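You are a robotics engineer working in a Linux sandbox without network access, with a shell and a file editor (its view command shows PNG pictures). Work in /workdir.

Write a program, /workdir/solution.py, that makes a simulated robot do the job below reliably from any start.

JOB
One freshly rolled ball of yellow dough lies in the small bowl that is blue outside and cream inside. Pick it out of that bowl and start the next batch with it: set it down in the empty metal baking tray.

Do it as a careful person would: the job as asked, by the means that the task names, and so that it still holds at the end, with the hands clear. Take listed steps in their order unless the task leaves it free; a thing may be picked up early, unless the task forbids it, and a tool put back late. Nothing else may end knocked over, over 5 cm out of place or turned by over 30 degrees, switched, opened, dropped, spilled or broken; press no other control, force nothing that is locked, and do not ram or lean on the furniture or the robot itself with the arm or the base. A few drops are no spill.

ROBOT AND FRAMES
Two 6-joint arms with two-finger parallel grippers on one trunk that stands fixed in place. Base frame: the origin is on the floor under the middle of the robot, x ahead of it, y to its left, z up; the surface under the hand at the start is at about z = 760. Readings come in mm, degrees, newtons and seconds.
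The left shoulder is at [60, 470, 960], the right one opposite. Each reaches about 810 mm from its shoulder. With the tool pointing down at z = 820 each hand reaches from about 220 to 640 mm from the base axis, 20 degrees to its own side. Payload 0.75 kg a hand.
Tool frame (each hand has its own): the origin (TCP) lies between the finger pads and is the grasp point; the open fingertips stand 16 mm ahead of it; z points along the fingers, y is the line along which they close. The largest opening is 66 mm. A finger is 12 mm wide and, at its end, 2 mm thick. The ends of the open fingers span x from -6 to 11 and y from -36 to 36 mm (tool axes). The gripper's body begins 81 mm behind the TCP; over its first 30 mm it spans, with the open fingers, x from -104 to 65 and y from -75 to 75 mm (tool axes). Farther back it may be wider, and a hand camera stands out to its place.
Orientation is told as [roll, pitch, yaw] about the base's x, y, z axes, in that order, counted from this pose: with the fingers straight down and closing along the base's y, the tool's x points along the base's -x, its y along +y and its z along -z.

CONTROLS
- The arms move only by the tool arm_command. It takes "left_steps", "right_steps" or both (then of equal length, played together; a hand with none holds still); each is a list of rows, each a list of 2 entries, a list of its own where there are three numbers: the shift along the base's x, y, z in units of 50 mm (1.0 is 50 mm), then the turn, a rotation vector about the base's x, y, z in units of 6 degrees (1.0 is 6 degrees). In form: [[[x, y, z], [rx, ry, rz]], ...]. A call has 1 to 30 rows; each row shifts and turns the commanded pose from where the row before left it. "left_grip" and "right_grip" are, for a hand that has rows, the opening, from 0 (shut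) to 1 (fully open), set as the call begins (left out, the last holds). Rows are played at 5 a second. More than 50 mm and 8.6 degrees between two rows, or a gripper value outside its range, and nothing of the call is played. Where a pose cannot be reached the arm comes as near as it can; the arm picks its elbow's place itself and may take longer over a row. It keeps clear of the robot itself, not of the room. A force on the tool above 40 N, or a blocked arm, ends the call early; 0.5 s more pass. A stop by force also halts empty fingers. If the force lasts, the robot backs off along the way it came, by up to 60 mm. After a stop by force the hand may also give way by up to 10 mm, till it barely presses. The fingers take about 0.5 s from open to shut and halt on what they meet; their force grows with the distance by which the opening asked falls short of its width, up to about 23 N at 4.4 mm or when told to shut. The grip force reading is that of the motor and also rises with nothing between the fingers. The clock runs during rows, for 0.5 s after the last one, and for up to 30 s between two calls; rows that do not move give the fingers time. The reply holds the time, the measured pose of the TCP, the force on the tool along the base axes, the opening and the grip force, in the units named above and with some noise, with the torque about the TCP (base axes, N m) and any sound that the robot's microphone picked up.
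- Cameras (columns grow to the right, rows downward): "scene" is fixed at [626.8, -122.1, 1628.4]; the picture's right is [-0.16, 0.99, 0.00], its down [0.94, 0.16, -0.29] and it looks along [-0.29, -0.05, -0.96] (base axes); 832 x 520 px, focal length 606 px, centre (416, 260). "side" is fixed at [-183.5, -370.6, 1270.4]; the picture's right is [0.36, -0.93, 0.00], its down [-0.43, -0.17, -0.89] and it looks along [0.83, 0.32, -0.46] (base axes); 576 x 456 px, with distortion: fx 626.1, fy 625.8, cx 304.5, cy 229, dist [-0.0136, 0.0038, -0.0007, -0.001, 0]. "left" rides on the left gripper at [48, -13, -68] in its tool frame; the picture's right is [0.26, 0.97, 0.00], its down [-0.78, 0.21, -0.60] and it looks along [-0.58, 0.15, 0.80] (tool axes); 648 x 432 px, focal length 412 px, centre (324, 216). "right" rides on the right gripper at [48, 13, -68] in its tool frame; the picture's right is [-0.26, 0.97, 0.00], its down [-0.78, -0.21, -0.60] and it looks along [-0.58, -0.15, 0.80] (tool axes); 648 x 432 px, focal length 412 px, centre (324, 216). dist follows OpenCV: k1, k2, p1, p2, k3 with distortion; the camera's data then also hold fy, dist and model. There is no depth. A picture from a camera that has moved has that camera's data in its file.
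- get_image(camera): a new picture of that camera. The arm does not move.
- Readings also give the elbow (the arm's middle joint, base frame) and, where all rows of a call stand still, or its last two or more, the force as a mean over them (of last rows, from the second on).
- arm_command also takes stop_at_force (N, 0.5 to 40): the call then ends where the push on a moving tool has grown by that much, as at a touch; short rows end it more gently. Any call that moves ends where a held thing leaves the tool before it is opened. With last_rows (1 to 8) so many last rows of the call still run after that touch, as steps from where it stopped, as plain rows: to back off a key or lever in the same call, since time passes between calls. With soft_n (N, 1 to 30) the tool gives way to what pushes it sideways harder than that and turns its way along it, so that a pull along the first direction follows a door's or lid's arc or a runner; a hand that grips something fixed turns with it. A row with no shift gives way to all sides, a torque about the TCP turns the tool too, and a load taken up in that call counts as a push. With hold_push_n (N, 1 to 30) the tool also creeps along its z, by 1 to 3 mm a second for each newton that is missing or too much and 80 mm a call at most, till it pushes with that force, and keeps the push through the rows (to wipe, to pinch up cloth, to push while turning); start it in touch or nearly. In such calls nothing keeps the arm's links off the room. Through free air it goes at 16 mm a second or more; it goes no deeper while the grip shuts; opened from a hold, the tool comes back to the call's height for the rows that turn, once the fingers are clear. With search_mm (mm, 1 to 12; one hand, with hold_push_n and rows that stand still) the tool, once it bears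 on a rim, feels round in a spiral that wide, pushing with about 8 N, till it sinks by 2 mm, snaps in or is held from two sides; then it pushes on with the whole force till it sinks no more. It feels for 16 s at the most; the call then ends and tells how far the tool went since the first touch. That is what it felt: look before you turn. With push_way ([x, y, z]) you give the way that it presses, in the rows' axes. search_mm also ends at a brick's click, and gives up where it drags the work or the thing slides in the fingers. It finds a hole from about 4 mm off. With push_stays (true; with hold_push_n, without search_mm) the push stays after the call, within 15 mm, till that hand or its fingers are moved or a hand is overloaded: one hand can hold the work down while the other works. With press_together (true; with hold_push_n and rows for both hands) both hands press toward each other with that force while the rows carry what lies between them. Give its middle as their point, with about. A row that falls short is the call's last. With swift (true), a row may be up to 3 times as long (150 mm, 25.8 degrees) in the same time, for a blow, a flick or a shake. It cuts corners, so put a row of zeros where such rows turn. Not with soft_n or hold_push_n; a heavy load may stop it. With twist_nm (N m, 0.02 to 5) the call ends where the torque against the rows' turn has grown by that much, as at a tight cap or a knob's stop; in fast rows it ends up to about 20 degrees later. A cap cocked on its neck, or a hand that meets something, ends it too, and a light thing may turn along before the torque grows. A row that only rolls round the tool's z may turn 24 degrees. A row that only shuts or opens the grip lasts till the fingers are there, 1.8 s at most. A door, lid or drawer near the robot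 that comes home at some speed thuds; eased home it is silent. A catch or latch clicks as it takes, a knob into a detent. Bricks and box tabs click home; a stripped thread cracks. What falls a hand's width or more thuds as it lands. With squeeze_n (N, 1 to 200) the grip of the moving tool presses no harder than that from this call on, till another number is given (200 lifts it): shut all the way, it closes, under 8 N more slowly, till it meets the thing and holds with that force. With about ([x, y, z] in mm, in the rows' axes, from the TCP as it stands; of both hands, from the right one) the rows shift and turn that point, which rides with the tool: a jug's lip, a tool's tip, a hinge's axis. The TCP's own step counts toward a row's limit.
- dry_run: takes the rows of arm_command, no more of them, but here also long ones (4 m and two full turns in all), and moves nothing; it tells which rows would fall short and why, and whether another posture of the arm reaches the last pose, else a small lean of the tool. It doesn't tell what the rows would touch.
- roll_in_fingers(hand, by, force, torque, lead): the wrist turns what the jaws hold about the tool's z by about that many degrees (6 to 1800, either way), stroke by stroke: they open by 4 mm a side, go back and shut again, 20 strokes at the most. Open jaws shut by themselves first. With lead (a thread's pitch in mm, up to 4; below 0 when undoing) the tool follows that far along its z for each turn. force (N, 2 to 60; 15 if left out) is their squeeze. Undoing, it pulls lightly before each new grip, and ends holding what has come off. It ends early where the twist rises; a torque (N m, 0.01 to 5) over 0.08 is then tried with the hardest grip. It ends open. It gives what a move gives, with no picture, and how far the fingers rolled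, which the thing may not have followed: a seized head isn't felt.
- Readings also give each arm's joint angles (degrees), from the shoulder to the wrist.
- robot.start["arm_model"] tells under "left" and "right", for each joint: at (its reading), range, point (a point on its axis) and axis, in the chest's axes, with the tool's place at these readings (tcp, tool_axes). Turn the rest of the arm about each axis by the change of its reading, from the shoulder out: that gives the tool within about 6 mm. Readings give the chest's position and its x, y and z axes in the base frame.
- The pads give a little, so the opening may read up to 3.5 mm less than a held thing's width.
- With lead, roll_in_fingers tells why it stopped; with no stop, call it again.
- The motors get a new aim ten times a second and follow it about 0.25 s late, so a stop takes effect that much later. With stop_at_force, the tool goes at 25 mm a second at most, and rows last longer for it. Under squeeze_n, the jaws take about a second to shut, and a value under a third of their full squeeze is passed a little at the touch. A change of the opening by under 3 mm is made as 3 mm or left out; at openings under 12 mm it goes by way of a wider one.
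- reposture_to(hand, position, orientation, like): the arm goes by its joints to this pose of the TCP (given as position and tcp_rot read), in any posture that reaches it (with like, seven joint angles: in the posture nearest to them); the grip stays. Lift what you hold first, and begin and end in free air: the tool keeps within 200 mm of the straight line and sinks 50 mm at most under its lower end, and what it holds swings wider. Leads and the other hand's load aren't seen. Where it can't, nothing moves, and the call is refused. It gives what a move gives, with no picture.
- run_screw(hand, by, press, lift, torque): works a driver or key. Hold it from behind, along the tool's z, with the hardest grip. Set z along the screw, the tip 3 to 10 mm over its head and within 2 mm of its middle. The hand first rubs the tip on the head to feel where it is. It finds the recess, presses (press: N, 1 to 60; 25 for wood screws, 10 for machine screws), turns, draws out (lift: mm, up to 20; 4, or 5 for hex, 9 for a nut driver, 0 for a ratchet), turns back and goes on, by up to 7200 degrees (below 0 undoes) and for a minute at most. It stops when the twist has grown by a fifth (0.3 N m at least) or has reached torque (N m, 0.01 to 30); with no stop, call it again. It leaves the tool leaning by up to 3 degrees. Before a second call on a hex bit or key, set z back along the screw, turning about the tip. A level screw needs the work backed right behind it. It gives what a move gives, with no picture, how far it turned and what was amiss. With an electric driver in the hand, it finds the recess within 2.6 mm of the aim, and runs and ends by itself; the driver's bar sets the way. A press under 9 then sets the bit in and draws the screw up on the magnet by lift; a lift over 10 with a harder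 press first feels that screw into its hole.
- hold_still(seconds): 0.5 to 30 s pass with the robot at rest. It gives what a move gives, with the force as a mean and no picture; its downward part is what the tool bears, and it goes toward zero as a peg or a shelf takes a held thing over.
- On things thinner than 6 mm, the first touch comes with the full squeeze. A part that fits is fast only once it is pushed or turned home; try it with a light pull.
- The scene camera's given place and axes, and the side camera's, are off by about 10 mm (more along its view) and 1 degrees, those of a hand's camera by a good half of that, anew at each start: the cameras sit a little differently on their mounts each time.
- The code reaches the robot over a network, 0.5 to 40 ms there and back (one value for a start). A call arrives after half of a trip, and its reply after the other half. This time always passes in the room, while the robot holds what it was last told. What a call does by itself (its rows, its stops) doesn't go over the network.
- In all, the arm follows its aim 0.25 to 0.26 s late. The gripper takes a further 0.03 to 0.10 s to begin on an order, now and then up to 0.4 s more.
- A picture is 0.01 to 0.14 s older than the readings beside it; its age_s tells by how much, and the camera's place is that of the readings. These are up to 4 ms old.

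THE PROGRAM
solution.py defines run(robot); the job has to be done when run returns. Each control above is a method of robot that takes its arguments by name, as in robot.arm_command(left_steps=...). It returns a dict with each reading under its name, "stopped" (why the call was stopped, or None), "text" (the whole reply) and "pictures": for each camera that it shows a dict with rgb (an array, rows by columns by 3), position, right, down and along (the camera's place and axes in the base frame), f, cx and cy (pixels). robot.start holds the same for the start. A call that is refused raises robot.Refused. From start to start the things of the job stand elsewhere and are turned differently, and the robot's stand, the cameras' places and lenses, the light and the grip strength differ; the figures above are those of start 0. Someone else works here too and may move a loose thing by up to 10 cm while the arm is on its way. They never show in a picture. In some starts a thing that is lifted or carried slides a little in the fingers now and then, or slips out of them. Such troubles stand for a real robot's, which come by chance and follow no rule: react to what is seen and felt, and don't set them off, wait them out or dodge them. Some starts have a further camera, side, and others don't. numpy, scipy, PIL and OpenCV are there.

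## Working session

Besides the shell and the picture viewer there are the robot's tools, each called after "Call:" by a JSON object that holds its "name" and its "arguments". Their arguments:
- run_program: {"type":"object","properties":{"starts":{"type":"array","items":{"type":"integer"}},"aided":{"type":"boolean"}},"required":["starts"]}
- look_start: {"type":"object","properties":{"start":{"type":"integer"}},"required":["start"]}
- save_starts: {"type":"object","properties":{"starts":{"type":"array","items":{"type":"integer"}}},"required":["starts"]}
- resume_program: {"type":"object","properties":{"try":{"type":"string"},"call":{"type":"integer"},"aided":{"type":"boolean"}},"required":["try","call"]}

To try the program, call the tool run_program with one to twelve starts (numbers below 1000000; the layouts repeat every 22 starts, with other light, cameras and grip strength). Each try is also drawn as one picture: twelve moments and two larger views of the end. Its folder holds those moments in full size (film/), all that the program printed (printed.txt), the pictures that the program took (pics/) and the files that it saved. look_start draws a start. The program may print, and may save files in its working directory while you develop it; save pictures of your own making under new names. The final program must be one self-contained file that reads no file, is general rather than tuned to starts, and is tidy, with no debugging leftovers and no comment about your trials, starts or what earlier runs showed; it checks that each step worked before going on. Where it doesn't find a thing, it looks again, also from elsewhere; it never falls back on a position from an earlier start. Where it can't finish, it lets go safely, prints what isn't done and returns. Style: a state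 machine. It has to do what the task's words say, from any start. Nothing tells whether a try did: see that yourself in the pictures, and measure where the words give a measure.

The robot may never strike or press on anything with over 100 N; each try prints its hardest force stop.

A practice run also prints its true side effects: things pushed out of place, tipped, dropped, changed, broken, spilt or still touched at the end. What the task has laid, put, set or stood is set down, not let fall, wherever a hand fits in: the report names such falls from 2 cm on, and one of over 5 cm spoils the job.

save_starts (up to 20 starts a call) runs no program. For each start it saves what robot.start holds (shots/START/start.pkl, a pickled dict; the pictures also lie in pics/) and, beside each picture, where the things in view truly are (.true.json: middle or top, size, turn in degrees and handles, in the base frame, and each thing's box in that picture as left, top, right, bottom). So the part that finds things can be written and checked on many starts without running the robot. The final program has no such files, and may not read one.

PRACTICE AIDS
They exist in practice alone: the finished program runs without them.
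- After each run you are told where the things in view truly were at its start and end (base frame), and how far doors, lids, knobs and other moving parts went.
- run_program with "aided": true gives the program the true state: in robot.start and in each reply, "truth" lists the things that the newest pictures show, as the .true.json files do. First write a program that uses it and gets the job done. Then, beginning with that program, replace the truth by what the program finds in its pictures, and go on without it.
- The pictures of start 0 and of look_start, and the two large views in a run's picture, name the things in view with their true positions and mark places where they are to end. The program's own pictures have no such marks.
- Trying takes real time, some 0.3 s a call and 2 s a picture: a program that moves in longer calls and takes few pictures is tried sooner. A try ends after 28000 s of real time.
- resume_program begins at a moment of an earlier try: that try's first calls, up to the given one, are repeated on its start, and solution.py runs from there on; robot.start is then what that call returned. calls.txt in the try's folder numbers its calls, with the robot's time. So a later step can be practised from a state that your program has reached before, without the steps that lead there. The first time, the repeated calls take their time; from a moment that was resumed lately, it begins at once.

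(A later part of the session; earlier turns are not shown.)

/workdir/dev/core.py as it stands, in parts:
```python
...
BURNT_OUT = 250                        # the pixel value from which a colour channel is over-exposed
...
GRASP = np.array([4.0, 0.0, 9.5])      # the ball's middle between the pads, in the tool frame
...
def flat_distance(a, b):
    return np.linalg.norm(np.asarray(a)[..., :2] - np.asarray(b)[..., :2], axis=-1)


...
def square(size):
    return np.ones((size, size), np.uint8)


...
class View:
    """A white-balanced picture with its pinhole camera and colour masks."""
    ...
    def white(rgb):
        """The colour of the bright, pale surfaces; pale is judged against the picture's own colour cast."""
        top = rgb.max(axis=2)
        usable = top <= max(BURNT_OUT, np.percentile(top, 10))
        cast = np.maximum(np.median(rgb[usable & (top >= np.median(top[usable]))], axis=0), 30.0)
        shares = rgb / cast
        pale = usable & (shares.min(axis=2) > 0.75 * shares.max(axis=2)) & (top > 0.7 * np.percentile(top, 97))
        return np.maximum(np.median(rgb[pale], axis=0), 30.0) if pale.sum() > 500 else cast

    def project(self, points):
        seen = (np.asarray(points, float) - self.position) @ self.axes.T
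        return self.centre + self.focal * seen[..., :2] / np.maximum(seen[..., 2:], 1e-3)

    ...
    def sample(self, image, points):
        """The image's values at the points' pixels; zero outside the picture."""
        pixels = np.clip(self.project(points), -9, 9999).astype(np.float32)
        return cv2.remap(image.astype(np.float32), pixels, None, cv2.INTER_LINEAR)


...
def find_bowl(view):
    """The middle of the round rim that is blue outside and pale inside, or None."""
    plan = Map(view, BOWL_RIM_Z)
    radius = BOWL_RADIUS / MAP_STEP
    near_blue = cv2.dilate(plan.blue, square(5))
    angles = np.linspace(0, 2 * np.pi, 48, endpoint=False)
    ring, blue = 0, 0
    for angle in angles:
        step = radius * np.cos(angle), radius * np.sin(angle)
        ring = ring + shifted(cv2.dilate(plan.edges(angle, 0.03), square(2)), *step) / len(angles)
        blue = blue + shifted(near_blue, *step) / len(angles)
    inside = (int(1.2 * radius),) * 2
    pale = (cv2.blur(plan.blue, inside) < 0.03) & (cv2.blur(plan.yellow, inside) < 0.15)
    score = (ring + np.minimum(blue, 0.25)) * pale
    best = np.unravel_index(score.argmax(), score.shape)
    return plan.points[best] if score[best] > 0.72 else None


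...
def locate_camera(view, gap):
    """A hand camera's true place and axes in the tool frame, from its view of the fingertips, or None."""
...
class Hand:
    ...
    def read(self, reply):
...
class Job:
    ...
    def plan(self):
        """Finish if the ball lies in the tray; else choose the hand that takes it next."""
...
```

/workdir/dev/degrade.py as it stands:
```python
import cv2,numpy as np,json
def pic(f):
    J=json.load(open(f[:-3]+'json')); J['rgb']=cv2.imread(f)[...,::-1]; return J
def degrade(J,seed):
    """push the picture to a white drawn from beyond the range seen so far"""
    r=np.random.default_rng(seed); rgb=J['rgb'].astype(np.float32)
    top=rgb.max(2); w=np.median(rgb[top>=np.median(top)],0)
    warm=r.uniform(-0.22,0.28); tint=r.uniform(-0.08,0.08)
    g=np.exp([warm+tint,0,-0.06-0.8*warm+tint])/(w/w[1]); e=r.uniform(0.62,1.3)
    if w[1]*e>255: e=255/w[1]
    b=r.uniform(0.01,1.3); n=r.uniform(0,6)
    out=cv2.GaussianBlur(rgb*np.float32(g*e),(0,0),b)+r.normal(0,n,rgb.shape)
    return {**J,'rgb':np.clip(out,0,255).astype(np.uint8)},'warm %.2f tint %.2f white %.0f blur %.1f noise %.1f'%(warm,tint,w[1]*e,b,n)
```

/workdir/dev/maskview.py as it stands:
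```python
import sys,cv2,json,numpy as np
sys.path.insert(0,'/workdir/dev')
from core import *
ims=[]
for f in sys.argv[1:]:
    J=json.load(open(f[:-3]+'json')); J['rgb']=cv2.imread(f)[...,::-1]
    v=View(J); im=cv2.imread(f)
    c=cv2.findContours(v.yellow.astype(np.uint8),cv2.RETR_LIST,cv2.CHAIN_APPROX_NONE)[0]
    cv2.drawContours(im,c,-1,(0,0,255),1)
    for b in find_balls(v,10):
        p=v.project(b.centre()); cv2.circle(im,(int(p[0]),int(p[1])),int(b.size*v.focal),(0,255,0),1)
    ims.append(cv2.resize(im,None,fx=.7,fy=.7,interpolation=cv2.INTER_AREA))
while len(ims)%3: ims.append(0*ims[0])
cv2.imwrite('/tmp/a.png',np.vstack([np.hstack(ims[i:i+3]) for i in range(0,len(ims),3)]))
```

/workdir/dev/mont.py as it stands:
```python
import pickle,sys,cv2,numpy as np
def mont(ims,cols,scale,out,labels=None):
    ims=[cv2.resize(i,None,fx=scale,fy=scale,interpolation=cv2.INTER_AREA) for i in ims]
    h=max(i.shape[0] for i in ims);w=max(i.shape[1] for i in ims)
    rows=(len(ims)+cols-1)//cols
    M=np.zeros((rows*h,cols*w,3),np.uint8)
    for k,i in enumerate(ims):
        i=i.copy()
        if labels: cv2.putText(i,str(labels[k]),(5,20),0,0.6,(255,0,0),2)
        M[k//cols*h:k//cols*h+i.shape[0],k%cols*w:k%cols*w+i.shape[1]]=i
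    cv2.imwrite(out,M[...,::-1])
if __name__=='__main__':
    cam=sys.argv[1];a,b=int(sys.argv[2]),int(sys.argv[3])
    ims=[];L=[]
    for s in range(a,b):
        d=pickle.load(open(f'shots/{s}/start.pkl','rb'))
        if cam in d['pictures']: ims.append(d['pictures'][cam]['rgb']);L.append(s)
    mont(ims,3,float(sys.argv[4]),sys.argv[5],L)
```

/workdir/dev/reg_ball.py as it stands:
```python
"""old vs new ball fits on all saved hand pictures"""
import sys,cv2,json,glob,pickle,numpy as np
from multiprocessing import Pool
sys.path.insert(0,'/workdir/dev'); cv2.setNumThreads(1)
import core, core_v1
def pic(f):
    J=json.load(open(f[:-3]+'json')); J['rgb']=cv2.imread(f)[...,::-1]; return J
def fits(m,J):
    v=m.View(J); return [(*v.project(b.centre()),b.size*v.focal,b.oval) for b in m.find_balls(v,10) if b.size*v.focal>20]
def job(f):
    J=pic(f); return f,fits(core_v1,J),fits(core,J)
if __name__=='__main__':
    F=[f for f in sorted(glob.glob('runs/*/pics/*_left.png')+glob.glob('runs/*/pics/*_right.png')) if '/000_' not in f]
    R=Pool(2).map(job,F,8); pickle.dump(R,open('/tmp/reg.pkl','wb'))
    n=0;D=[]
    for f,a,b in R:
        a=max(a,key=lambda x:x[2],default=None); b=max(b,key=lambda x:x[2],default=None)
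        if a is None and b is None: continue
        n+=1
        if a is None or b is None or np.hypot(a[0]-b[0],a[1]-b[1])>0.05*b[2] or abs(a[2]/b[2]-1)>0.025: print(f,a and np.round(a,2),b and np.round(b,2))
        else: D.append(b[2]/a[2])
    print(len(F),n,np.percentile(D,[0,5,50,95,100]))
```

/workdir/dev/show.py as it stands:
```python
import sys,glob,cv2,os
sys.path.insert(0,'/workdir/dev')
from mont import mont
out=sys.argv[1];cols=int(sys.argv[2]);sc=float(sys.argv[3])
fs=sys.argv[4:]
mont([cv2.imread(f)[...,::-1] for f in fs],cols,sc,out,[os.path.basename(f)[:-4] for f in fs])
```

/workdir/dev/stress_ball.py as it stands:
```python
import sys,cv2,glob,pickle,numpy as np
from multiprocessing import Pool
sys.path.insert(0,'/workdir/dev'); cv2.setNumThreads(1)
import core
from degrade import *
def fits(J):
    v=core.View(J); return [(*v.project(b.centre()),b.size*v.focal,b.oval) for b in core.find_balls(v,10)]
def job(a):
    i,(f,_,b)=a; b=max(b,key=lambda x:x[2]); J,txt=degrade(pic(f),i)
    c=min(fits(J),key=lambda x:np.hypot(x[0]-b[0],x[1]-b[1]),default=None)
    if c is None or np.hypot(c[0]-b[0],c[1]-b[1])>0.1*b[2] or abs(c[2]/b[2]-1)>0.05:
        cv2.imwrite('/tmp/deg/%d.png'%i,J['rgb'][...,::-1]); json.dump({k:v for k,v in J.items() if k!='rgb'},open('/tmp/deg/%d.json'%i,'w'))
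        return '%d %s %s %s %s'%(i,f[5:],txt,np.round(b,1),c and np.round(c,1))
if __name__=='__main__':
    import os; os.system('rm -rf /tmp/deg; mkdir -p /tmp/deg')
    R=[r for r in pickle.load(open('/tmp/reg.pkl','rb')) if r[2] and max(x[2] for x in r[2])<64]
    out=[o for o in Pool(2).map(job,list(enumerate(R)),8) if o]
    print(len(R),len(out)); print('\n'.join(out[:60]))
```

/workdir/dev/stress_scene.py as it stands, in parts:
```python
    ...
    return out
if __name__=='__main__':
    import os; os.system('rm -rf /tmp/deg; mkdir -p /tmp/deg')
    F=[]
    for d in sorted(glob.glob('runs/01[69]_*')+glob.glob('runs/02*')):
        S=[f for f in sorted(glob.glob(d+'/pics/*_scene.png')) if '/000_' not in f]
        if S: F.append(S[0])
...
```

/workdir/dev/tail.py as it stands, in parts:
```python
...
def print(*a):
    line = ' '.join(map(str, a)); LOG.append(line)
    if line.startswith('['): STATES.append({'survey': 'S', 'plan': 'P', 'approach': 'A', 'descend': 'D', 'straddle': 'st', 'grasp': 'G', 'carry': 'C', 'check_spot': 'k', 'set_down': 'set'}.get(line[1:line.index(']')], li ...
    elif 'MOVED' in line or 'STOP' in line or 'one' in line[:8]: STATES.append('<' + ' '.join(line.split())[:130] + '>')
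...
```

```bash
cd /workdir && cat > dev/bowl_margin.py <<'E'
import sys,cv2,glob,re,numpy as np
from multiprocessing import Pool
sys.path.insert(0,'/workdir/dev'); cv2.setNumThreads(1)
import core,inspect
from degrade import *
src=inspect.getsource(core.find_bowl).replace("    return plan.points[best] if score[best] > 0.72 else None","    second=score[flat_distance(plan.points,plan.points[best])>40].max()\n    return score[best],ring[best],blue[best],second")
exec(src,core.__dict__)
def job(f): return (*np.round(core.find_bowl(core.View(pic(f))),2),f)
if __name__=='__main__':
    F=['/tmp/deg/262.png']
    for d in sorted(glob.glob('runs/01[069]_*')+glob.glob('runs/02*')):
        S=[f for f in sorted(glob.glob(d+'/pics/*_scene.png')) if '/000_' not in f]
        if S: F.append(S[0])
    R=sorted(Pool(2).map(job,F))
    for r in R[:10]: print(*r)
    print('second',sorted(float(r[3]) for r in R)[-6:])
E
time python dev/bowl_margin.py; python dev/show.py /tmp/a.png 2 0.8 /tmp/deg/262.png runs/020_start600100/pics/003_scene.png
```

```text
0.6 0.46 0.14 0.37 /tmp/deg/262.png
0.99 0.99 0.0 0.69 runs/021_start47/pics/003_scene.png
1.03 0.79 0.25 0.68 runs/022_start74985/pics/003_scene.png
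1.04 0.98 0.05 0.6 runs/022_start359289/pics/003_scene.png
1.06 0.95 0.1 0.6 runs/019_start31/pics/003_scene.png
1.13 0.88 0.49 0.49 runs/020_start64/pics/003_scene.png
1.13 0.88 0.6 0.55 runs/020_start123457/pics/003_scene.png
1.13 0.99 0.14 0.6 runs/010_start13/pics/003_scene.png
1.14 0.89 0.39 0.51 runs/020_start70013/pics/003_scene.png
1.14 0.89 0.53 0.51 runs/019_start33/pics/004_scene.png
second [0.6800000071525574, 0.6800000071525574, 0.6899999976158142, 0.6899999976158142, 0.7200000286102295, 0.7300000190734863]
real	0m15.979s
user	0m26.984s
sys	0m1.639s
```

View /tmp/a.png

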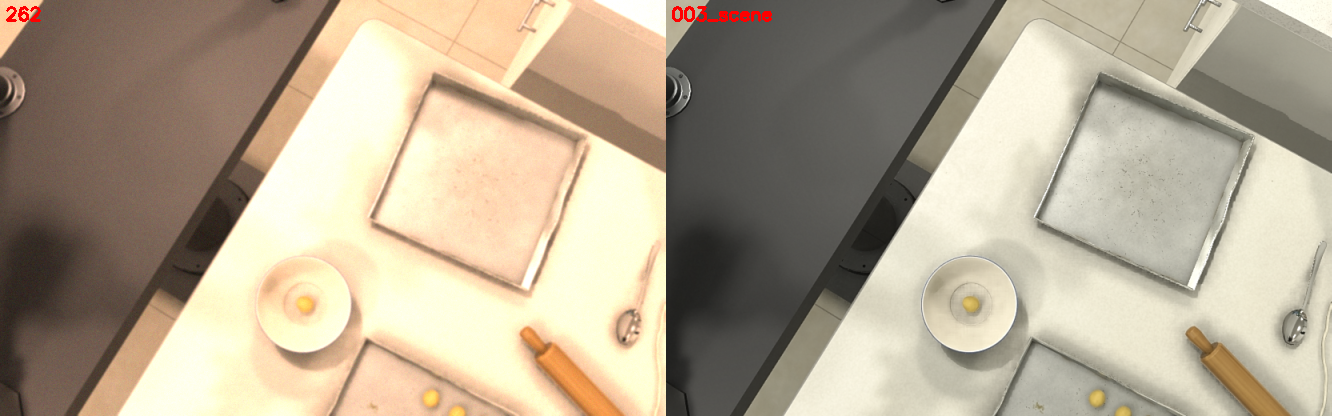

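```bash
cd /workdir && cat > dev/stress_hand.py <<'E'
import sys,glob,json,re,cv2,numpy as np
from multiprocessing import Pool
sys.path.insert(0,'/workdir/dev'); cv2.setNumThreads(1)
from core import *
from degrade import *
def toolview(J,side):
    sg=-1 if side=='left' else 1
    A=np.array([[-.26*sg,.97,0],[-.78,-.21*sg,-.6],[-.58,-.15*sg,.8]]); U,_,V=np.linalg.svd(A); A=U@V
    return View({**J,'position':[48,13*sg,-68],'right':A[0],'down':A[1],'along':A[2]})
def dough(v,cam):
    v.position,v.axes=cam
    yellow=cv2.morphologyEx(v.yellow.astype(np.uint8),cv2.MORPH_CLOSE,square(9))
    between=np.array([[GRASP+[x,y,z] for x in range(-6,7) for y in (-2,0,2)] for z in range(-5,7)])
    return 2*v.sample(cv2.distanceTransform(yellow,cv2.DIST_L2,5),between).max()/v.focal*np.linalg.norm(GRASP-cam[0])
def job(a):
    i,d=a; out=[]
    try: log=open(d+'/log.txt').read().split('\n')
    except: return out
    imgs=[int(c[0]) for c in map(str.split,open(d+'/calls.txt')) if c[-1]=='get_image']
    files=[f for f in sorted(glob.glob(d+'/pics/*.png')) if '/000_' not in f]
    if len(files)!=len(imgs): return out
    F=dict(zip(imgs,files)); cams={}
    for l in log:
        m=re.match(r'\s+see#(\d+)',l)
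        if m:
            f=F[int(m[1])]; side='left' if 'left' in f else 'right'
            if side not in cams:
                J=pic(f); cams[side]=c0=locate_camera(toolview(J,side),66)
                if c0 is None: out.append(('cal',99,f,'BASE')); del cams[side]; continue
                for k in range(3):
                    K,txt=degrade(J,i*100+k); c=locate_camera(toolview(K,side),66)
                    # error at the grasp point
                    e=99 if c is None else np.linalg.norm((GRASP-c0[0])@c0[1].T@c[1]+c[0]-GRASP)
                    out.append(('cal',e,f,txt))
        m=re.match(r'\s+holds#(\d+) (\w+)',l)
        if m:
            f=F[int(m[1])]; side='left' if 'left' in f else 'right'; J=pic(f)
            out.append((m[2]+'0',dough(toolview(J,side),cams[side]),f,''))
            for k in range(2):
                K,txt=degrade(J,i*1000+int(m[1])*2+k); out.append((m[2],dough(toolview(K,side),cams[side]),f,txt))
    return out
if __name__=='__main__':
    R=sum(Pool(2).map(job,list(enumerate(sorted(glob.glob('runs/019_*')+glob.glob('runs/02*'))))),[])
    for kind,rev in (('cal',1),('True0',0),('True',0),('False0',1),('False',1)):
        S=sorted([r for r in R if r[0]==kind],key=lambda r:r[1],reverse=rev); print(kind,len(S),np.median([r[1] for r in S]))
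        for r in S[:6]: print('   %.1f'%r[1],r[2][5:],r[3])
E
time python dev/stress_hand.py
```

```text
multiprocessing.pool.RemoteTraceback: 
"""
Traceback (most recent call last):
  File "/workdir/dev/stress_hand.py", line 37, in job
    f=F[int(m[1])]; side='left' if 'left' in f else 'right'; J=pic(f)
      ~^^^^^^^^^^^
KeyError: 31
"""

The above exception was the direct cause of the following exception:

Traceback (most recent call last):
  File "/workdir/dev/stress_hand.py", line 43, in <module>
    R=sum(Pool(2).map(job,list(enumerate(sorted(glob.glob('runs/019_*')+glob.glob('runs/02*'))))),[])
          ~~~~~~~~~~~^^^^^^^^^^^^^^^^^^^^^^^^^^^^^^^^^^^^^^^^^^^^^^^^^^^^^^^^^^^^^^^^^^^^^^^^^^^^
KeyError: 31

real	1m12.883s
user	2m7.697s
sys	0m8.712s
```

```bash
cd /workdir && sed -i "s#glob.glob('runs/02\*')#glob.glob('runs/02[02]*')#" dev/stress_hand.py && time python dev/stress_hand.py
```

```text
cal 180 0.09562404724971468
   1.1 019_start37/pics/006_right.png warm 0.24 tint 0.07 white 253 blur 1.3 noise 5.5
   0.9 019_start37/pics/060_left.png warm 0.24 tint 0.07 white 237 blur 1.3 noise 5.5
   0.6 022_start74985/pics/058_left.png warm 0.24 tint 0.05 white 255 blur 0.9 noise 0.4
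   0.5 019_start33/pics/007_right.png warm 0.16 tint 0.03 white 217 blur 0.7 noise 1.1
   0.5 020_start64/pics/006_right.png warm 0.14 tint 0.00 white 255 blur 1.0 noise 0.8
   0.5 022_start940305/pics/006_right.png warm 0.23 tint 0.04 white 243 blur 1.0 noise 4.5
True0 118 23.5076843354835
   19.3 020_start2347/pics/036_right.png 
   19.4 020_start70013/pics/037_right.png 
   19.8 022_start74985/pics/037_right.png 
   20.0 019_start37/pics/038_right.png 
   20.0 019_start39/pics/036_right.png 
   20.3 020_start300021/pics/031_right.png 
True 236 23.605490888769815
   0.0 020_start123457/pics/033_right.png warm -0.17 tint 0.04 white 255 blur 0.8 noise 0.6
   19.4 020_start70013/pics/037_right.png warm 0.13 tint 0.06 white 108 blur 0.9 noise 5.8
   19.4 020_start70013/pics/037_right.png warm -0.05 tint -0.01 white 178 blur 0.2 noise 0.2
   19.6 020_start2347/pics/036_right.png warm 0.17 tint 0.08 white 172 blur 0.7 noise 1.3
   19.8 022_start74985/pics/037_right.png warm 0.26 tint 0.03 white 137 blur 0.6 noise 0.6
   20.0 019_start39/pics/036_right.png warm 0.07 tint -0.01 white 132 blur 1.1 noise 3.2
False0 0 nan
False 0 nan
numpy/_core/fromnumeric.py:3860: RuntimeWarning: Mean of empty slice.
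  return _methods._mean(a, axis=axis, dtype=dtype,
numpy/_core/_methods.py:144: RuntimeWarning: invalid value encountered in scalar divide
  ret = ret.dtype.type(ret / rcount)

real	1m7.433s
user	1m50.808s
sys	0m6.852s
```

```bash
cd /workdir && python - <<'E'
import sys,glob,json; sys.path.insert(0,'dev')
from core import *; from degrade import *
D=sorted(glob.glob('runs/019_*')+glob.glob('runs/02[02]*')); i=D.index('runs/020_start123457')
f='runs/020_start123457/pics/033_right.png'; J=pic(f)
for n in range(200):
    K,txt=degrade(J,i*1000+n)
    if txt.startswith('warm -0.17 tint 0.04 white 255'): break
cv2.imwrite('/tmp/deg/x.png',K['rgb'][...,::-1]); json.dump({k:v for k,v in K.items() if k!='rgb'},open('/tmp/deg/x.json','w'))
for P in (J,K):
    v=View(P); r=cv2.GaussianBlur(P['rgb'].astype(np.float32),(0,0),.7); print(View.white(r),(r.max(2)>250).mean())
    for x,y in ((300,160),(320,140),(280,190)): print(r[y,x],cv2.cvtColor(v.rgb,cv2.COLOR_RGB2HSV)[y,x])
E
python dev/maskview.py runs/020_start123457/pics/033_right.png /tmp/deg/x.png
```

```text
[209.1893  214.87073 206.58066] 0.06488983196159122
[183.89337 169.99046  98.89452] [46.819584    0.45542714  0.79116875]
[181.34302 168.66982  95.29103] [47.884518   0.4678905  0.7801963]
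[178.90808 163.90202  90.5585 ] [46.6937      0.4874348   0.76972044]
[193.69565 198.2074  131.43582] 0.38549882830361226
[198.07619 202.66298 138.30495] [2.4027444e+02 2.8303638e-02 9.4703597e-01]
[194.82475 200.6037  132.63742] [1.5174858e+02 6.1858203e-03 9.1088086e-01]
[190.71408 193.79256 124.04799] [4.9884846e+01 4.1453701e-02 8.8614625e-01]
```

View /tmp/a.png

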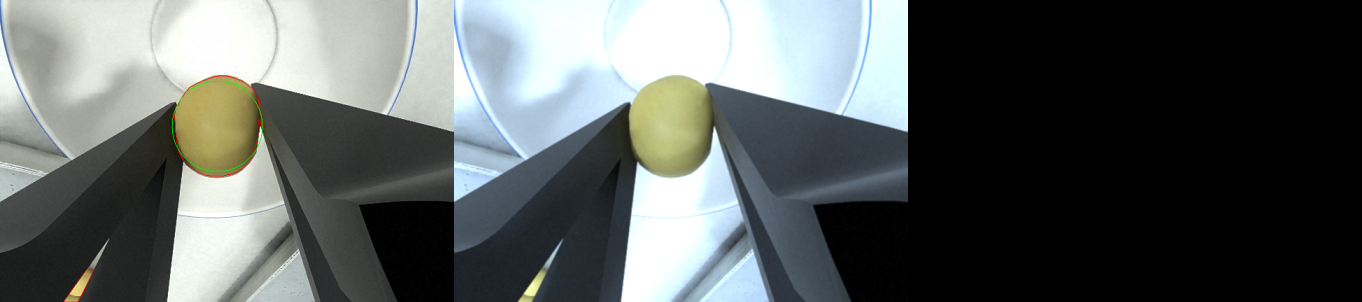

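```bash
cd /workdir && python - <<'E'
s=open('dev/core.py').read()
old=s[s.index("        usable = top <= max(BURNT_OUT"):s.index("    def project(self, points):")]
new='''        cast = np.maximum(np.median(rgb[top >= np.median(top)], axis=0), 30.0)
        shares = rgb / cast
        pale = (shares.min(axis=2) > 0.8 * shares.max(axis=2)) & (top > 0.7 * np.percentile(top, 97))
        pale &= top < BURNT_OUT
        return np.median(rgb[pale], axis=0) if pale.sum() > 500 else cast

'''
open('dev/core.py','w').write(s.replace(old,new))
E
sed -n 64,100p dev/core.py; python dev/stress_hand.py 2>/dev/null; python dev/reg_ball.py; python dev/stress_ball.py
```

```text
# ---------------------------------------------------------------- pictures

class View:
    """A white-balanced picture with its pinhole camera and colour masks."""

    def __init__(self, picture):
        self.position = np.array(picture["position"], float)
        self.axes = np.array([picture[k] for k in ("right", "down", "along")], float)
        self.focal = float(picture["f"])
        self.centre = np.array([picture["cx"], picture["cy"]], float) - 0.5
        rgb = picture["rgb"].astype(np.float32)
        if picture.get("dist") is not None:
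            lens = np.array([[self.focal, 0, self.centre[0]], [0, self.focal, self.centre[1]], [0, 0, 1]])
            rgb = cv2.undistort(rgb, lens, np.array(picture["dist"], float))
        rgb = cv2.GaussianBlur(rgb, (0, 0), 0.7)
        self.rgb = rgb * np.float32(0.9 / self.white(rgb))
        hue, saturation, self.value = cv2.split(cv2.cvtColor(self.rgb, cv2.COLOR_RGB2HSV))
        # In a highlight the dough's red burns out, so that it looks greener there, or just pale.
        greenest = np.where(rgb[..., 0] < BURNT_OUT, 58, 120)
        self.yellow = binary_fill_holes((hue > 37) & (hue < greenest) & (saturation > 0.30) & (self.value > 0.2))
        self.blue = (hue > 195) & (hue < 245) & (saturation > 0.12) & (self.value > 0.3) & (self.value < 0.85)
        self.dark = (self.value < 0.4) & (saturation < 0.3)

    @staticmethod
    def white(rgb):
        """The colour of the bright, pale surfaces; pale is judged against the picture's own colour cast."""
        top = rgb.max(axis=2)
        cast = np.maximum(np.median(rgb[top >= np.median(top)], axis=0), 30.0)
        shares = rgb / cast
        pale = (shares.min(axis=2) > 0.8 * shares.max(axis=2)) & (top > 0.7 * np.percentile(top, 97))
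        pale &= top < BURNT_OUT
        return np.median(rgb[pale], axis=0) if pale.sum() > 500 else cast

    def project(self, points):
        seen = (np.asarray(points, float) - self.position) @ self.axes.T
        return self.centre + self.focal * seen[..., :2] / np.maximum(seen[..., 2:], 1e-3)

cal 180 0.09562404724971468
   1.0 019_start37/pics/006_right.png warm 0.24 tint 0.07 white 253 blur 1.3 noise 5.5
   0.8 019_start37/pics/060_left.png warm 0.24 tint 0.07 white 237 blur 1.3 noise 5.5
   0.5 019_start33/pics/007_right.png warm 0.16 tint 0.03 white 217 blur 0.7 noise 1.1
   0.5 022_start74985/pics/058_left.png warm 0.24 tint 0.05 white 255 blur 0.9 noise 0.4
   0.5 020_start64/pics/006_right.png warm 0.14 tint 0.00 white 255 blur 1.0 noise 0.8
   0.5 020_start777777/pics/006_right.png warm -0.17 tint -0.01 white 243 blur 0.6 noise 2.0
True0 118 23.503549027030644
   19.3 020_start2347/pics/036_right.png 
   19.4 020_start70013/pics/037_right.png 
   19.8 022_start74985/pics/037_right.png 
   20.0 019_start37/pics/038_right.png 
   20.0 019_start39/pics/036_right.png 
   20.3 020_start300021/pics/031_right.png 
True 236 23.605490888769815
   19.4 020_start70013/pics/037_right.png warm 0.13 tint 0.06 white 108 blur 0.9 noise 5.8
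   19.4 020_start70013/pics/037_right.png warm -0.05 tint -0.01 white 178 blur 0.2 noise 0.2
   19.6 020_start2347/pics/036_right.png warm 0.17 tint 0.08 white 172 blur 0.7 noise 1.3
   19.8 022_start74985/pics/037_right.png warm 0.26 tint 0.03 white 137 blur 0.6 noise 0.6
   20.0 019_start39/pics/036_right.png warm 0.07 tint -0.01 white 132 blur 1.1 noise 3.2
   20.3 019_start39/pics/036_right.png warm 0.20 tint -0.01 white 150 blur 0.7 noise 5.4
False0 0 nan
False 0 nan
runs/005_start0/pics/023_right.png [339.57 161.78  70.17   2.56] [342.39 162.92  72.32   2.34]
runs/020_start600100/pics/008_left.png [331.81 393.29  37.37   2.34] [336.16 393.67  36.08   2.12]
runs/022_start359289/pics/010_right.png None [332.55 102.44  47.91   1.11]
runs/022_start359289/pics/022_right.png None [328.24 106.81  48.06   1.11]
runs/022_start359289/pics/034_right.png None [330.28 104.27  47.68   1.11]
runs/022_start359289/pics/046_right.png None [332.39 112.2   47.3    1.11]
runs/022_start359289/pics/058_right.png None [331.42 105.26  47.78   1.11]
runs/022_start359289/pics/070_right.png None [331.42 112.    47.32   1.11]
runs/022_start359289/pics/082_right.png None [328.24 102.87  47.62   1.11]
runs/022_start359289/pics/094_right.png None [330.15 112.96  47.81   1.11]
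runs/022_start359289/pics/108_right.png None [329.54 148.84  57.28   1.11]
runs/022_start359289/pics/122_right.png None [328.96 149.55  57.35   1.11]
runs/022_start368501/pics/010_right.png [318.58 128.22  45.1    1.07] [317.18 124.96  47.51   1.1 ]
runs/022_start368501/pics/015_right.png [338.23 181.8   40.45   2.  ] [313.54 186.92  59.19   1.07]
runs/022_start368501/pics/047_right.png [332.99 205.88  51.73   1.26] [326.72 201.96  56.27   1.14]
runs/022_start42025/pics/060_left.png [394.17   9.    26.42   1.03] [490.42 421.17  27.12   1.15]
runs/022_start764416/pics/088_left.png [309.75 195.6   65.86   1.04] [307.3  195.    67.85   1.13]
1337 1312 [0.98028469 0.99960574 1.         1.00007615 1.02553957]
1186 5
806 020_start600100/pics/006_left.png warm 0.01 tint -0.05 white 173 blur 0.6 noise 3.9 [407.  353.8  30.3   1.4] [410.1 352.1  29.4   1.1]
807 020_start600100/pics/008_left.png warm 0.13 tint 0.06 white 159 blur 1.0 noise 3.1 [336.2 393.7  36.1   2.1] [331.1 390.5  37.9   2.1]
896 021_start45/pics/050_right.png warm 0.22 tint -0.03 white 125 blur 0.9 noise 3.3 [319.  154.3  57.4   1.3] [318.5 148.4  60.9   1.1]
897 021_start45/pics/052_right.png warm 0.11 tint -0.03 white 90 blur 0.2 noise 5.2 [316.2 168.3  60.7   1.3] [312.9 160.5  65.8   1.1]
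1104 022_start42025/pics/060_left.png warm -0.18 tint -0.08 white 207 blur 1.0 noise 2.9 [490.4 421.2  27.1   1.1] [406.1 413.4  10.2   1.1]
```

```bash
cd /workdir && cat dev/core.py dev/tail.py > solution.py && python -c "import solution" && awk 'length>120' dev/core.py
```

```text
(no output)
```

Call:
{"name": "run_program", "arguments": {"starts": [359289,368501,163449,536262,676513,355732,549201,784206,147241,827724,359719,19138]}}

```text
start 359289: the program ran to its end; ended at 58 s after 46 calls; force stops 0; side effects: none; picture: runs/023_start359289/film.png
truly, at the start (base frame, mm): dough ball middle [400.0, -240.0, 778.0]; spare baking tray top [534.0, 95.0, 763.0], turned -175.0 degrees; small bowl middle [400.0, -240.0, 794.0], turned -90.0 degrees; spare baking tray middle [534.0, 95.0, 774.0], turned -175.0 degrees; dough ball middle [650.0, -266.0, 774.0]; dough ball middle [662.0, -309.0, 773.0]; dough ball middle [661.0, -361.0, 774.0]; dough ball middle [614.0, -452.0, 773.0]; tray of dough balls middle [666.0, -374.0, 774.0], turned -87.0 degrees; dough ball middle [661.0, -405.0, 772.0]; dough ball middle [699.0, -267.0, 774.0]; dough ball middle [697.0, -306.0, 772.0]; dough ball middle [702.0, -347.0, 773.0]; dough ball middle [661.0, -455.0, 774.0]; dough ball middle [707.0, -403.0, 773.0]; dough ball middle [740.0, -260.0, 773.0]
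truly, at the end (base frame, mm): dough ball middle [489.0, -8.0, 773.0]; spare baking tray top [534.0, 93.0, 763.0], turned -175.0 degrees; small bowl middle [400.0, -240.0, 794.0], turned -90.0 degrees; countertop oven timer dial middle [643.0, 458.0, 1025.0], turned to 0.0 degrees (shut 0.0, open 270.0); countertop oven temperature dial middle [643.0, 458.0, 1147.0], turned to 0.0 degrees (shut 0.0, open 270.0); dough ball middle [614.0, -452.0, 773.0]
truly, parts that move: countertop oven timer dial turns from 0 (shut) to 270 (open) degrees: 0 at the start, 0 to 0 on the way, 0 at the end; countertop oven temperature dial turns from 0 (shut) to 270 (open) degrees: 0 at the start, 0 to 0 on the way, 0 at the end
S P A D st G p1 C k set S P <Done: the dough ball lies in the empty baking tray.>

start 368501: the program ran to its end; ended at 74 s after 67 calls; force stops 0; side effects: none; picture: runs/023_start368501/film.png
truly, at the start (base frame, mm): dough ball middle [400.0, -340.0, 778.0]; spare baking tray top [530.0, -24.0, 763.0], turned -12.0 degrees; small bowl middle [400.0, -340.0, 794.0], turned -90.0 degrees; spare baking tray middle [530.0, -24.0, 774.0], turned -12.0 degrees; dough ball middle [650.0, -366.0, 774.0]; dough ball middle [662.0, -409.0, 773.0]; dough ball middle [661.0, -461.0, 774.0]; dough ball middle [699.0, -367.0, 774.0]; dough ball middle [614.0, -552.0, 773.0]; dough ball middle [697.0, -406.0, 772.0]; tray of dough balls middle [666.0, -474.0, 774.0], turned -87.0 degrees; dough ball middle [661.0, -505.0, 772.0]
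truly, at the end (base frame, mm): dough ball middle [444.0, -65.0, 772.0]; spare baking tray top [529.0, -24.0, 763.0], turned -13.0 degrees; small bowl middle [400.0, -340.0, 794.0], turned -90.0 degrees; dough ball middle [614.0, -552.0, 773.0]
S P A D st G p0 p0 p1 C k set S P <Done: the dough ball lies in the empty baking tray.>

start 163449: the program ran to its end; ended at 127 s after 102 calls; force stops 0; side effects: none; picture: runs/023_start163449/film.png
truly, at the start (base frame, mm): dough ball middle [400.0, -40.0, 778.0]; spare baking tray top [547.0, 229.0, 763.0], turned 180.0 degrees; small bowl middle [400.0, -40.0, 794.0], turned -90.0 degrees; spare baking tray middle [547.0, 229.0, 774.0], turned 180.0 degrees; dough ball middle [650.0, -66.0, 774.0]; dough ball middle [662.0, -110.0, 773.0]; dough ball middle [614.0, -253.0, 773.0]; dough ball middle [661.0, -161.0, 774.0]; dough ball middle [661.0, -205.0, 772.0]; tray of dough balls middle [666.0, -175.0, 774.0], turned -87.0 degrees; dough ball middle [697.0, -106.0, 772.0]; dough ball middle [699.0, -67.0, 774.0]; dough ball middle [702.0, -147.0, 773.0]; dough ball middle [661.0, -256.0, 774.0]
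truly, at the end (base frame, mm): dough ball middle [547.0, 242.0, 771.0]; spare baking tray top [547.0, 229.0, 763.0], turned 180.0 degrees; spare baking tray middle [547.0, 229.0, 774.0], turned 180.0 degrees
S P A D st G p1 C k set S P A D st G p0 p1 C k set S P <Done: the dough ball lies in the empty baking tray.>

start 536262: the program ran to its end; ended at 116 s after 96 calls; force stops 0; side effects: none; picture: runs/023_start536262/film.png
truly, at the start (base frame, mm): dough ball middle [400.0, -140.0, 778.0]; spare baking tray top [541.0, 128.0, 763.0], turned 95.0 degrees; small bowl middle [400.0, -140.0, 794.0], turned -90.0 degrees; spare baking tray middle [541.0, 128.0, 774.0], turned 95.0 degrees; dough ball middle [650.0, -166.0, 774.0]; dough ball middle [662.0, -210.0, 773.0]; dough ball middle [614.0, -353.0, 773.0]; dough ball middle [661.0, -261.0, 774.0]; tray of dough balls middle [666.0, -275.0, 774.0], turned -87.0 degrees; dough ball middle [661.0, -305.0, 772.0]; dough ball middle [697.0, -206.0, 772.0]; dough ball middle [699.0, -167.0, 774.0]; dough ball middle [702.0, -247.0, 773.0]; dough ball middle [661.0, -356.0, 774.0]; dough ball middle [707.0, -303.0, 773.0]; dough ball middle [740.0, -160.0, 773.0]
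truly, at the end (base frame, mm): dough ball middle [523.0, 149.0, 771.0]; spare baking tray top [541.0, 130.0, 763.0], turned 95.0 degrees; small bowl middle [400.0, -140.0, 794.0], turned -90.0 degrees; dough ball middle [614.0, -353.0, 773.0]
S P A D st G p1 C k set S P A D st G p1 C k set S P <Done: the dough ball lies in the empty baking tray.>

start 676513: the program ran to its end; ended at 54 s after 44 calls; force stops 0; side effects: none; picture: runs/023_start676513/film.png
truly, at the start (base frame, mm): dough ball middle [400.0, -340.0, 778.0]; spare baking tray top [570.0, 13.0, 763.0], turned -93.0 degrees; small bowl middle [400.0, -340.0, 794.0], turned -90.0 degrees; spare baking tray middle [570.0, 13.0, 774.0], turned -93.0 degrees; dough ball middle [650.0, -366.0, 774.0]; dough ball middle [662.0, -410.0, 773.0]; dough ball middle [661.0, -461.0, 774.0]; dough ball middle [699.0, -367.0, 774.0]; dough ball middle [697.0, -406.0, 772.0]; tray of dough balls middle [666.0, -475.0, 774.0], turned -87.0 degrees; dough ball middle [614.0, -553.0, 773.0]; dough ball middle [661.0, -505.0, 772.0]; dough ball middle [702.0, -447.0, 773.0]
truly, at the end (base frame, mm): dough ball middle [486.0, -52.0, 772.0]; spare baking tray top [568.0, 13.0, 763.0], turned -93.0 degrees; small bowl middle [400.0, -340.0, 794.0], turned -90.0 degrees; dough ball middle [614.0, -553.0, 773.0]
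S P A D st G p1 C k set S P <Done: the dough ball lies in the empty baking tray.>

start 355732: the program ran to its end; ended at 114 s after 93 calls; force stops 0; side effects: none; picture: runs/023_start355732/film.png
truly, at the start (base frame, mm): dough ball middle [400.0, -140.0, 778.0]; spare baking tray top [630.0, 232.0, 763.0], turned 73.0 degrees; small bowl middle [400.0, -140.0, 794.0], turned -90.0 degrees; spare baking tray middle [630.0, 232.0, 774.0], turned 73.0 degrees; dough ball middle [650.0, -166.0, 774.0]; countertop oven timer dial middle [643.0, 558.0, 1025.0], turned to 0.0 degrees (shut 0.0, open 270.0); dough ball middle [662.0, -210.0, 773.0]; dough ball middle [661.0, -261.0, 774.0]; dough ball middle [614.0, -353.0, 773.0]
truly, at the end (base frame, mm): dough ball middle [602.0, 294.0, 771.0]; spare baking tray top [629.0, 231.0, 763.0], turned 73.0 degrees; countertop oven timer dial middle [643.0, 558.0, 1025.0], turned to 0.0 degrees (shut 0.0, open 270.0); small bowl middle [400.0, -140.0, 794.0], turned -90.0 degrees; countertop oven temperature dial middle [643.0, 558.0, 1147.0], turned to 0.0 degrees (shut 0.0, open 270.0); dough ball middle [614.0, -353.0, 773.0]
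truly, parts that move: countertop oven timer dial turns from 0 (shut) to 270 (open) degrees: 0 at the start, 0 to 0 on the way, 0 at the end; countertop oven temperature dial turns from 0 (shut) to 270 (open) degrees: 0 at the start, 0 to 0 on the way, 0 at the end
S P A D st G p1 C k set S P A D st G p1 C k set S P <Done: the dough ball lies in the empty baking tray.>

start 549201: the program ran to its end; ended at 111 s after 95 calls; force stops 0; side effects: none; picture: runs/023_start549201/film.png
truly, at the start (base frame, mm): dough ball middle [400.0, -140.0, 778.0]; spare baking tray top [553.0, 132.0, 763.0], turned 89.0 degrees; small bowl middle [400.0, -140.0, 794.0], turned -90.0 degrees; spare baking tray middle [553.0, 132.0, 774.0], turned 89.0 degrees; dough ball middle [650.0, -166.0, 774.0]; dough ball middle [662.0, -210.0, 773.0]; dough ball middle [661.0, -261.0, 774.0]; dough ball middle [614.0, -353.0, 773.0]; tray of dough balls middle [666.0, -275.0, 774.0], turned -87.0 degrees; dough ball middle [661.0, -305.0, 772.0]; dough ball middle [699.0, -167.0, 774.0]; dough ball middle [697.0, -206.0, 772.0]; dough ball middle [702.0, -247.0, 773.0]; dough ball middle [661.0, -356.0, 774.0]; dough ball middle [707.0, -303.0, 773.0]; dough ball middle [740.0, -160.0, 773.0]
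truly, at the end (base frame, mm): dough ball middle [539.0, 170.0, 771.0]; spare baking tray top [553.0, 132.0, 763.0], turned 89.0 degrees; small bowl middle [400.0, -140.0, 794.0], turned -90.0 degrees; countertop oven timer dial middle [643.0, 558.0, 1025.0], turned to 0.0 degrees (shut 0.0, open 270.0); dough ball middle [614.0, -353.0, 773.0]
truly, parts that move: countertop oven timer dial turns from 0 (shut) to 270 (open) degrees: 0 at the start, 0 to 0 on the way, 0 at the end
S P A D st G p1 C k set S P A D st G p1 C k set S P <Done: the dough ball lies in the empty baking tray.>

start 784206: the program ran to its end; ended at 112 s after 91 calls; force stops 0; side effects: none; picture: runs/023_start784206/film.png
truly, at the start (base frame, mm): dough ball middle [400.0, -40.0, 778.0]; spare baking tray top [562.0, 313.0, 763.0], turned 0.0 degrees; small bowl middle [400.0, -40.0, 794.0], turned -90.0 degrees; spare baking tray middle [562.0, 313.0, 774.0], turned 0.0 degrees; dough ball middle [650.0, -66.0, 774.0]; dough ball middle [662.0, -109.0, 773.0]
truly, at the end (base frame, mm): dough ball middle [579.0, 334.0, 772.0]; spare baking tray top [562.0, 313.0, 763.0], turned 0.0 degrees; spare baking tray middle [562.0, 313.0, 774.0], turned 0.0 degrees
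S P A D st G p1 C k set S P A D st G p1 C k set S P <Done: the dough ball lies in the empty baking tray.>

start 147241: the program ran to its end; ended at 111 s after 91 calls; force stops 0; side effects: none; picture: runs/023_start147241/film.png
truly, at the start (base frame, mm): dough ball middle [400.0, -140.0, 778.0]; spare baking tray top [546.0, 152.0, 763.0], turned 4.0 degrees; small bowl middle [400.0, -140.0, 794.0], turned -90.0 degrees; spare baking tray middle [546.0, 152.0, 774.0], turned 4.0 degrees; dough ball middle [650.0, -166.0, 774.0]; dough ball middle [662.0, -210.0, 773.0]
truly, at the end (base frame, mm): dough ball middle [511.0, 148.0, 771.0]; spare baking tray top [546.0, 152.0, 763.0], turned 4.0 degrees; small bowl middle [400.0, -140.0, 794.0], turned -90.0 degrees; countertop oven timer dial middle [643.0, 558.0, 1025.0], turned to 0.0 degrees (shut 0.0, open 270.0); dough ball middle [614.0, -353.0, 773.0]
truly, parts that move: countertop oven timer dial turns from 0 (shut) to 270 (open) degrees: 0 at the start, 0 to 0 on the way, 0 at the end
S P A D st G p1 C k set S P A D st G p1 C k set S P <Done: the dough ball lies in the empty baking tray.>

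start 827724: the program ran to its end; ended at 114 s after 95 calls; force stops 0; side effects: none; picture: runs/023_start827724/film.png
truly, at the start (base frame, mm): dough ball middle [400.0, -140.0, 778.0]; spare baking tray top [534.0, 237.0, 763.0], turned -166.0 degrees; small bowl middle [400.0, -140.0, 794.0], turned -90.0 degrees; spare baking tray middle [534.0, 237.0, 774.0], turned -166.0 degrees; dough ball middle [650.0, -166.0, 774.0]; dough ball middle [662.0, -210.0, 773.0]; dough ball middle [661.0, -261.0, 774.0]; dough ball middle [614.0, -353.0, 773.0]; dough ball middle [699.0, -167.0, 774.0]; tray of dough balls middle [666.0, -275.0, 774.0], turned -87.0 degrees; dough ball middle [697.0, -206.0, 772.0]; dough ball middle [661.0, -305.0, 772.0]; dough ball middle [702.0, -247.0, 773.0]
truly, at the end (base frame, mm): dough ball middle [539.0, 220.0, 771.0]; spare baking tray top [534.0, 239.0, 763.0], turned -166.0 degrees; small bowl middle [400.0, -140.0, 794.0], turned -90.0 degrees; countertop oven timer dial middle [643.0, 558.0, 1025.0], turned to 0.0 degrees (shut 0.0, open 270.0); spare baking tray middle [534.0, 239.0, 774.0], turned -166.0 degrees; dough ball middle [614.0, -353.0, 773.0]
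truly, parts that move: countertop oven timer dial turns from 0 (shut) to 270 (open) degrees: 0 at the start, 0 to 0 on the way, 0 at the end
S P A D st G p1 C k set S P A D st G p1 C k set S P <Done: the dough ball lies in the empty baking tray.>

start 359719: the program ran to its end; ended at 54 s after 45 calls; force stops 0; side effects: none; picture: runs/023_start359719/film.png
truly, at the start (base frame, mm): dough ball middle [400.0, -340.0, 778.0]; spare baking tray top [540.0, 21.0, 763.0], turned 14.0 degrees; small bowl middle [400.0, -340.0, 794.0], turned -90.0 degrees; dough ball middle [650.0, -366.0, 774.0]; dough ball middle [662.0, -409.0, 773.0]; dough ball middle [614.0, -552.0, 773.0]; dough ball middle [661.0, -461.0, 774.0]; dough ball middle [661.0, -505.0, 772.0]; tray of dough balls middle [666.0, -474.0, 774.0], turned -87.0 degrees; dough ball middle [697.0, -406.0, 772.0]; spare baking tray middle [540.0, 21.0, 774.0], turned 14.0 degrees; dough ball middle [699.0, -367.0, 774.0]; dough ball middle [702.0, -447.0, 773.0]; dough ball middle [661.0, -555.0, 774.0]; dough ball middle [707.0, -503.0, 773.0]; dough ball middle [740.0, -360.0, 773.0]
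truly, at the end (base frame, mm): dough ball middle [495.0, -77.0, 772.0]; spare baking tray top [539.0, 21.0, 763.0], turned 14.0 degrees; small bowl middle [400.0, -340.0, 794.0], turned -90.0 degrees; dough ball middle [614.0, -552.0, 773.0]
S P A D st G p1 C k set S P <Done: the dough ball lies in the empty baking tray.>

start 19138: the program ran to its end; ended at 114 s after 93 calls; force stops 0; side effects: none; picture: runs/023_start19138/film.png
truly, at the start (base frame, mm): dough ball middle [400.0, -40.0, 778.0]; spare baking tray top [539.0, 337.0, 763.0], turned 76.0 degrees; small bowl middle [400.0, -40.0, 794.0], turned -90.0 degrees; spare baking tray middle [539.0, 337.0, 774.0], turned 76.0 degrees; dough ball middle [650.0, -66.0, 774.0]; dough ball middle [662.0, -110.0, 773.0]; dough ball middle [661.0, -161.0, 774.0]; dough ball middle [614.0, -253.0, 773.0]; dough ball middle [699.0, -67.0, 774.0]; tray of dough balls middle [666.0, -175.0, 774.0], turned -87.0 degrees; dough ball middle [697.0, -106.0, 772.0]; dough ball middle [661.0, -205.0, 772.0]; dough ball middle [702.0, -147.0, 773.0]; dough ball middle [661.0, -256.0, 774.0]; dough ball middle [740.0, -60.0, 773.0]
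truly, at the end (base frame, mm): dough ball middle [564.0, 331.0, 771.0]; spare baking tray top [538.0, 336.0, 763.0], turned 76.0 degrees; spare baking tray middle [538.0, 336.0, 774.0], turned 76.0 degrees
S P A D st G p1 C k set S P A D st G p1 C k set S P <Done: the dough ball lies in the empty baking tray.>
```

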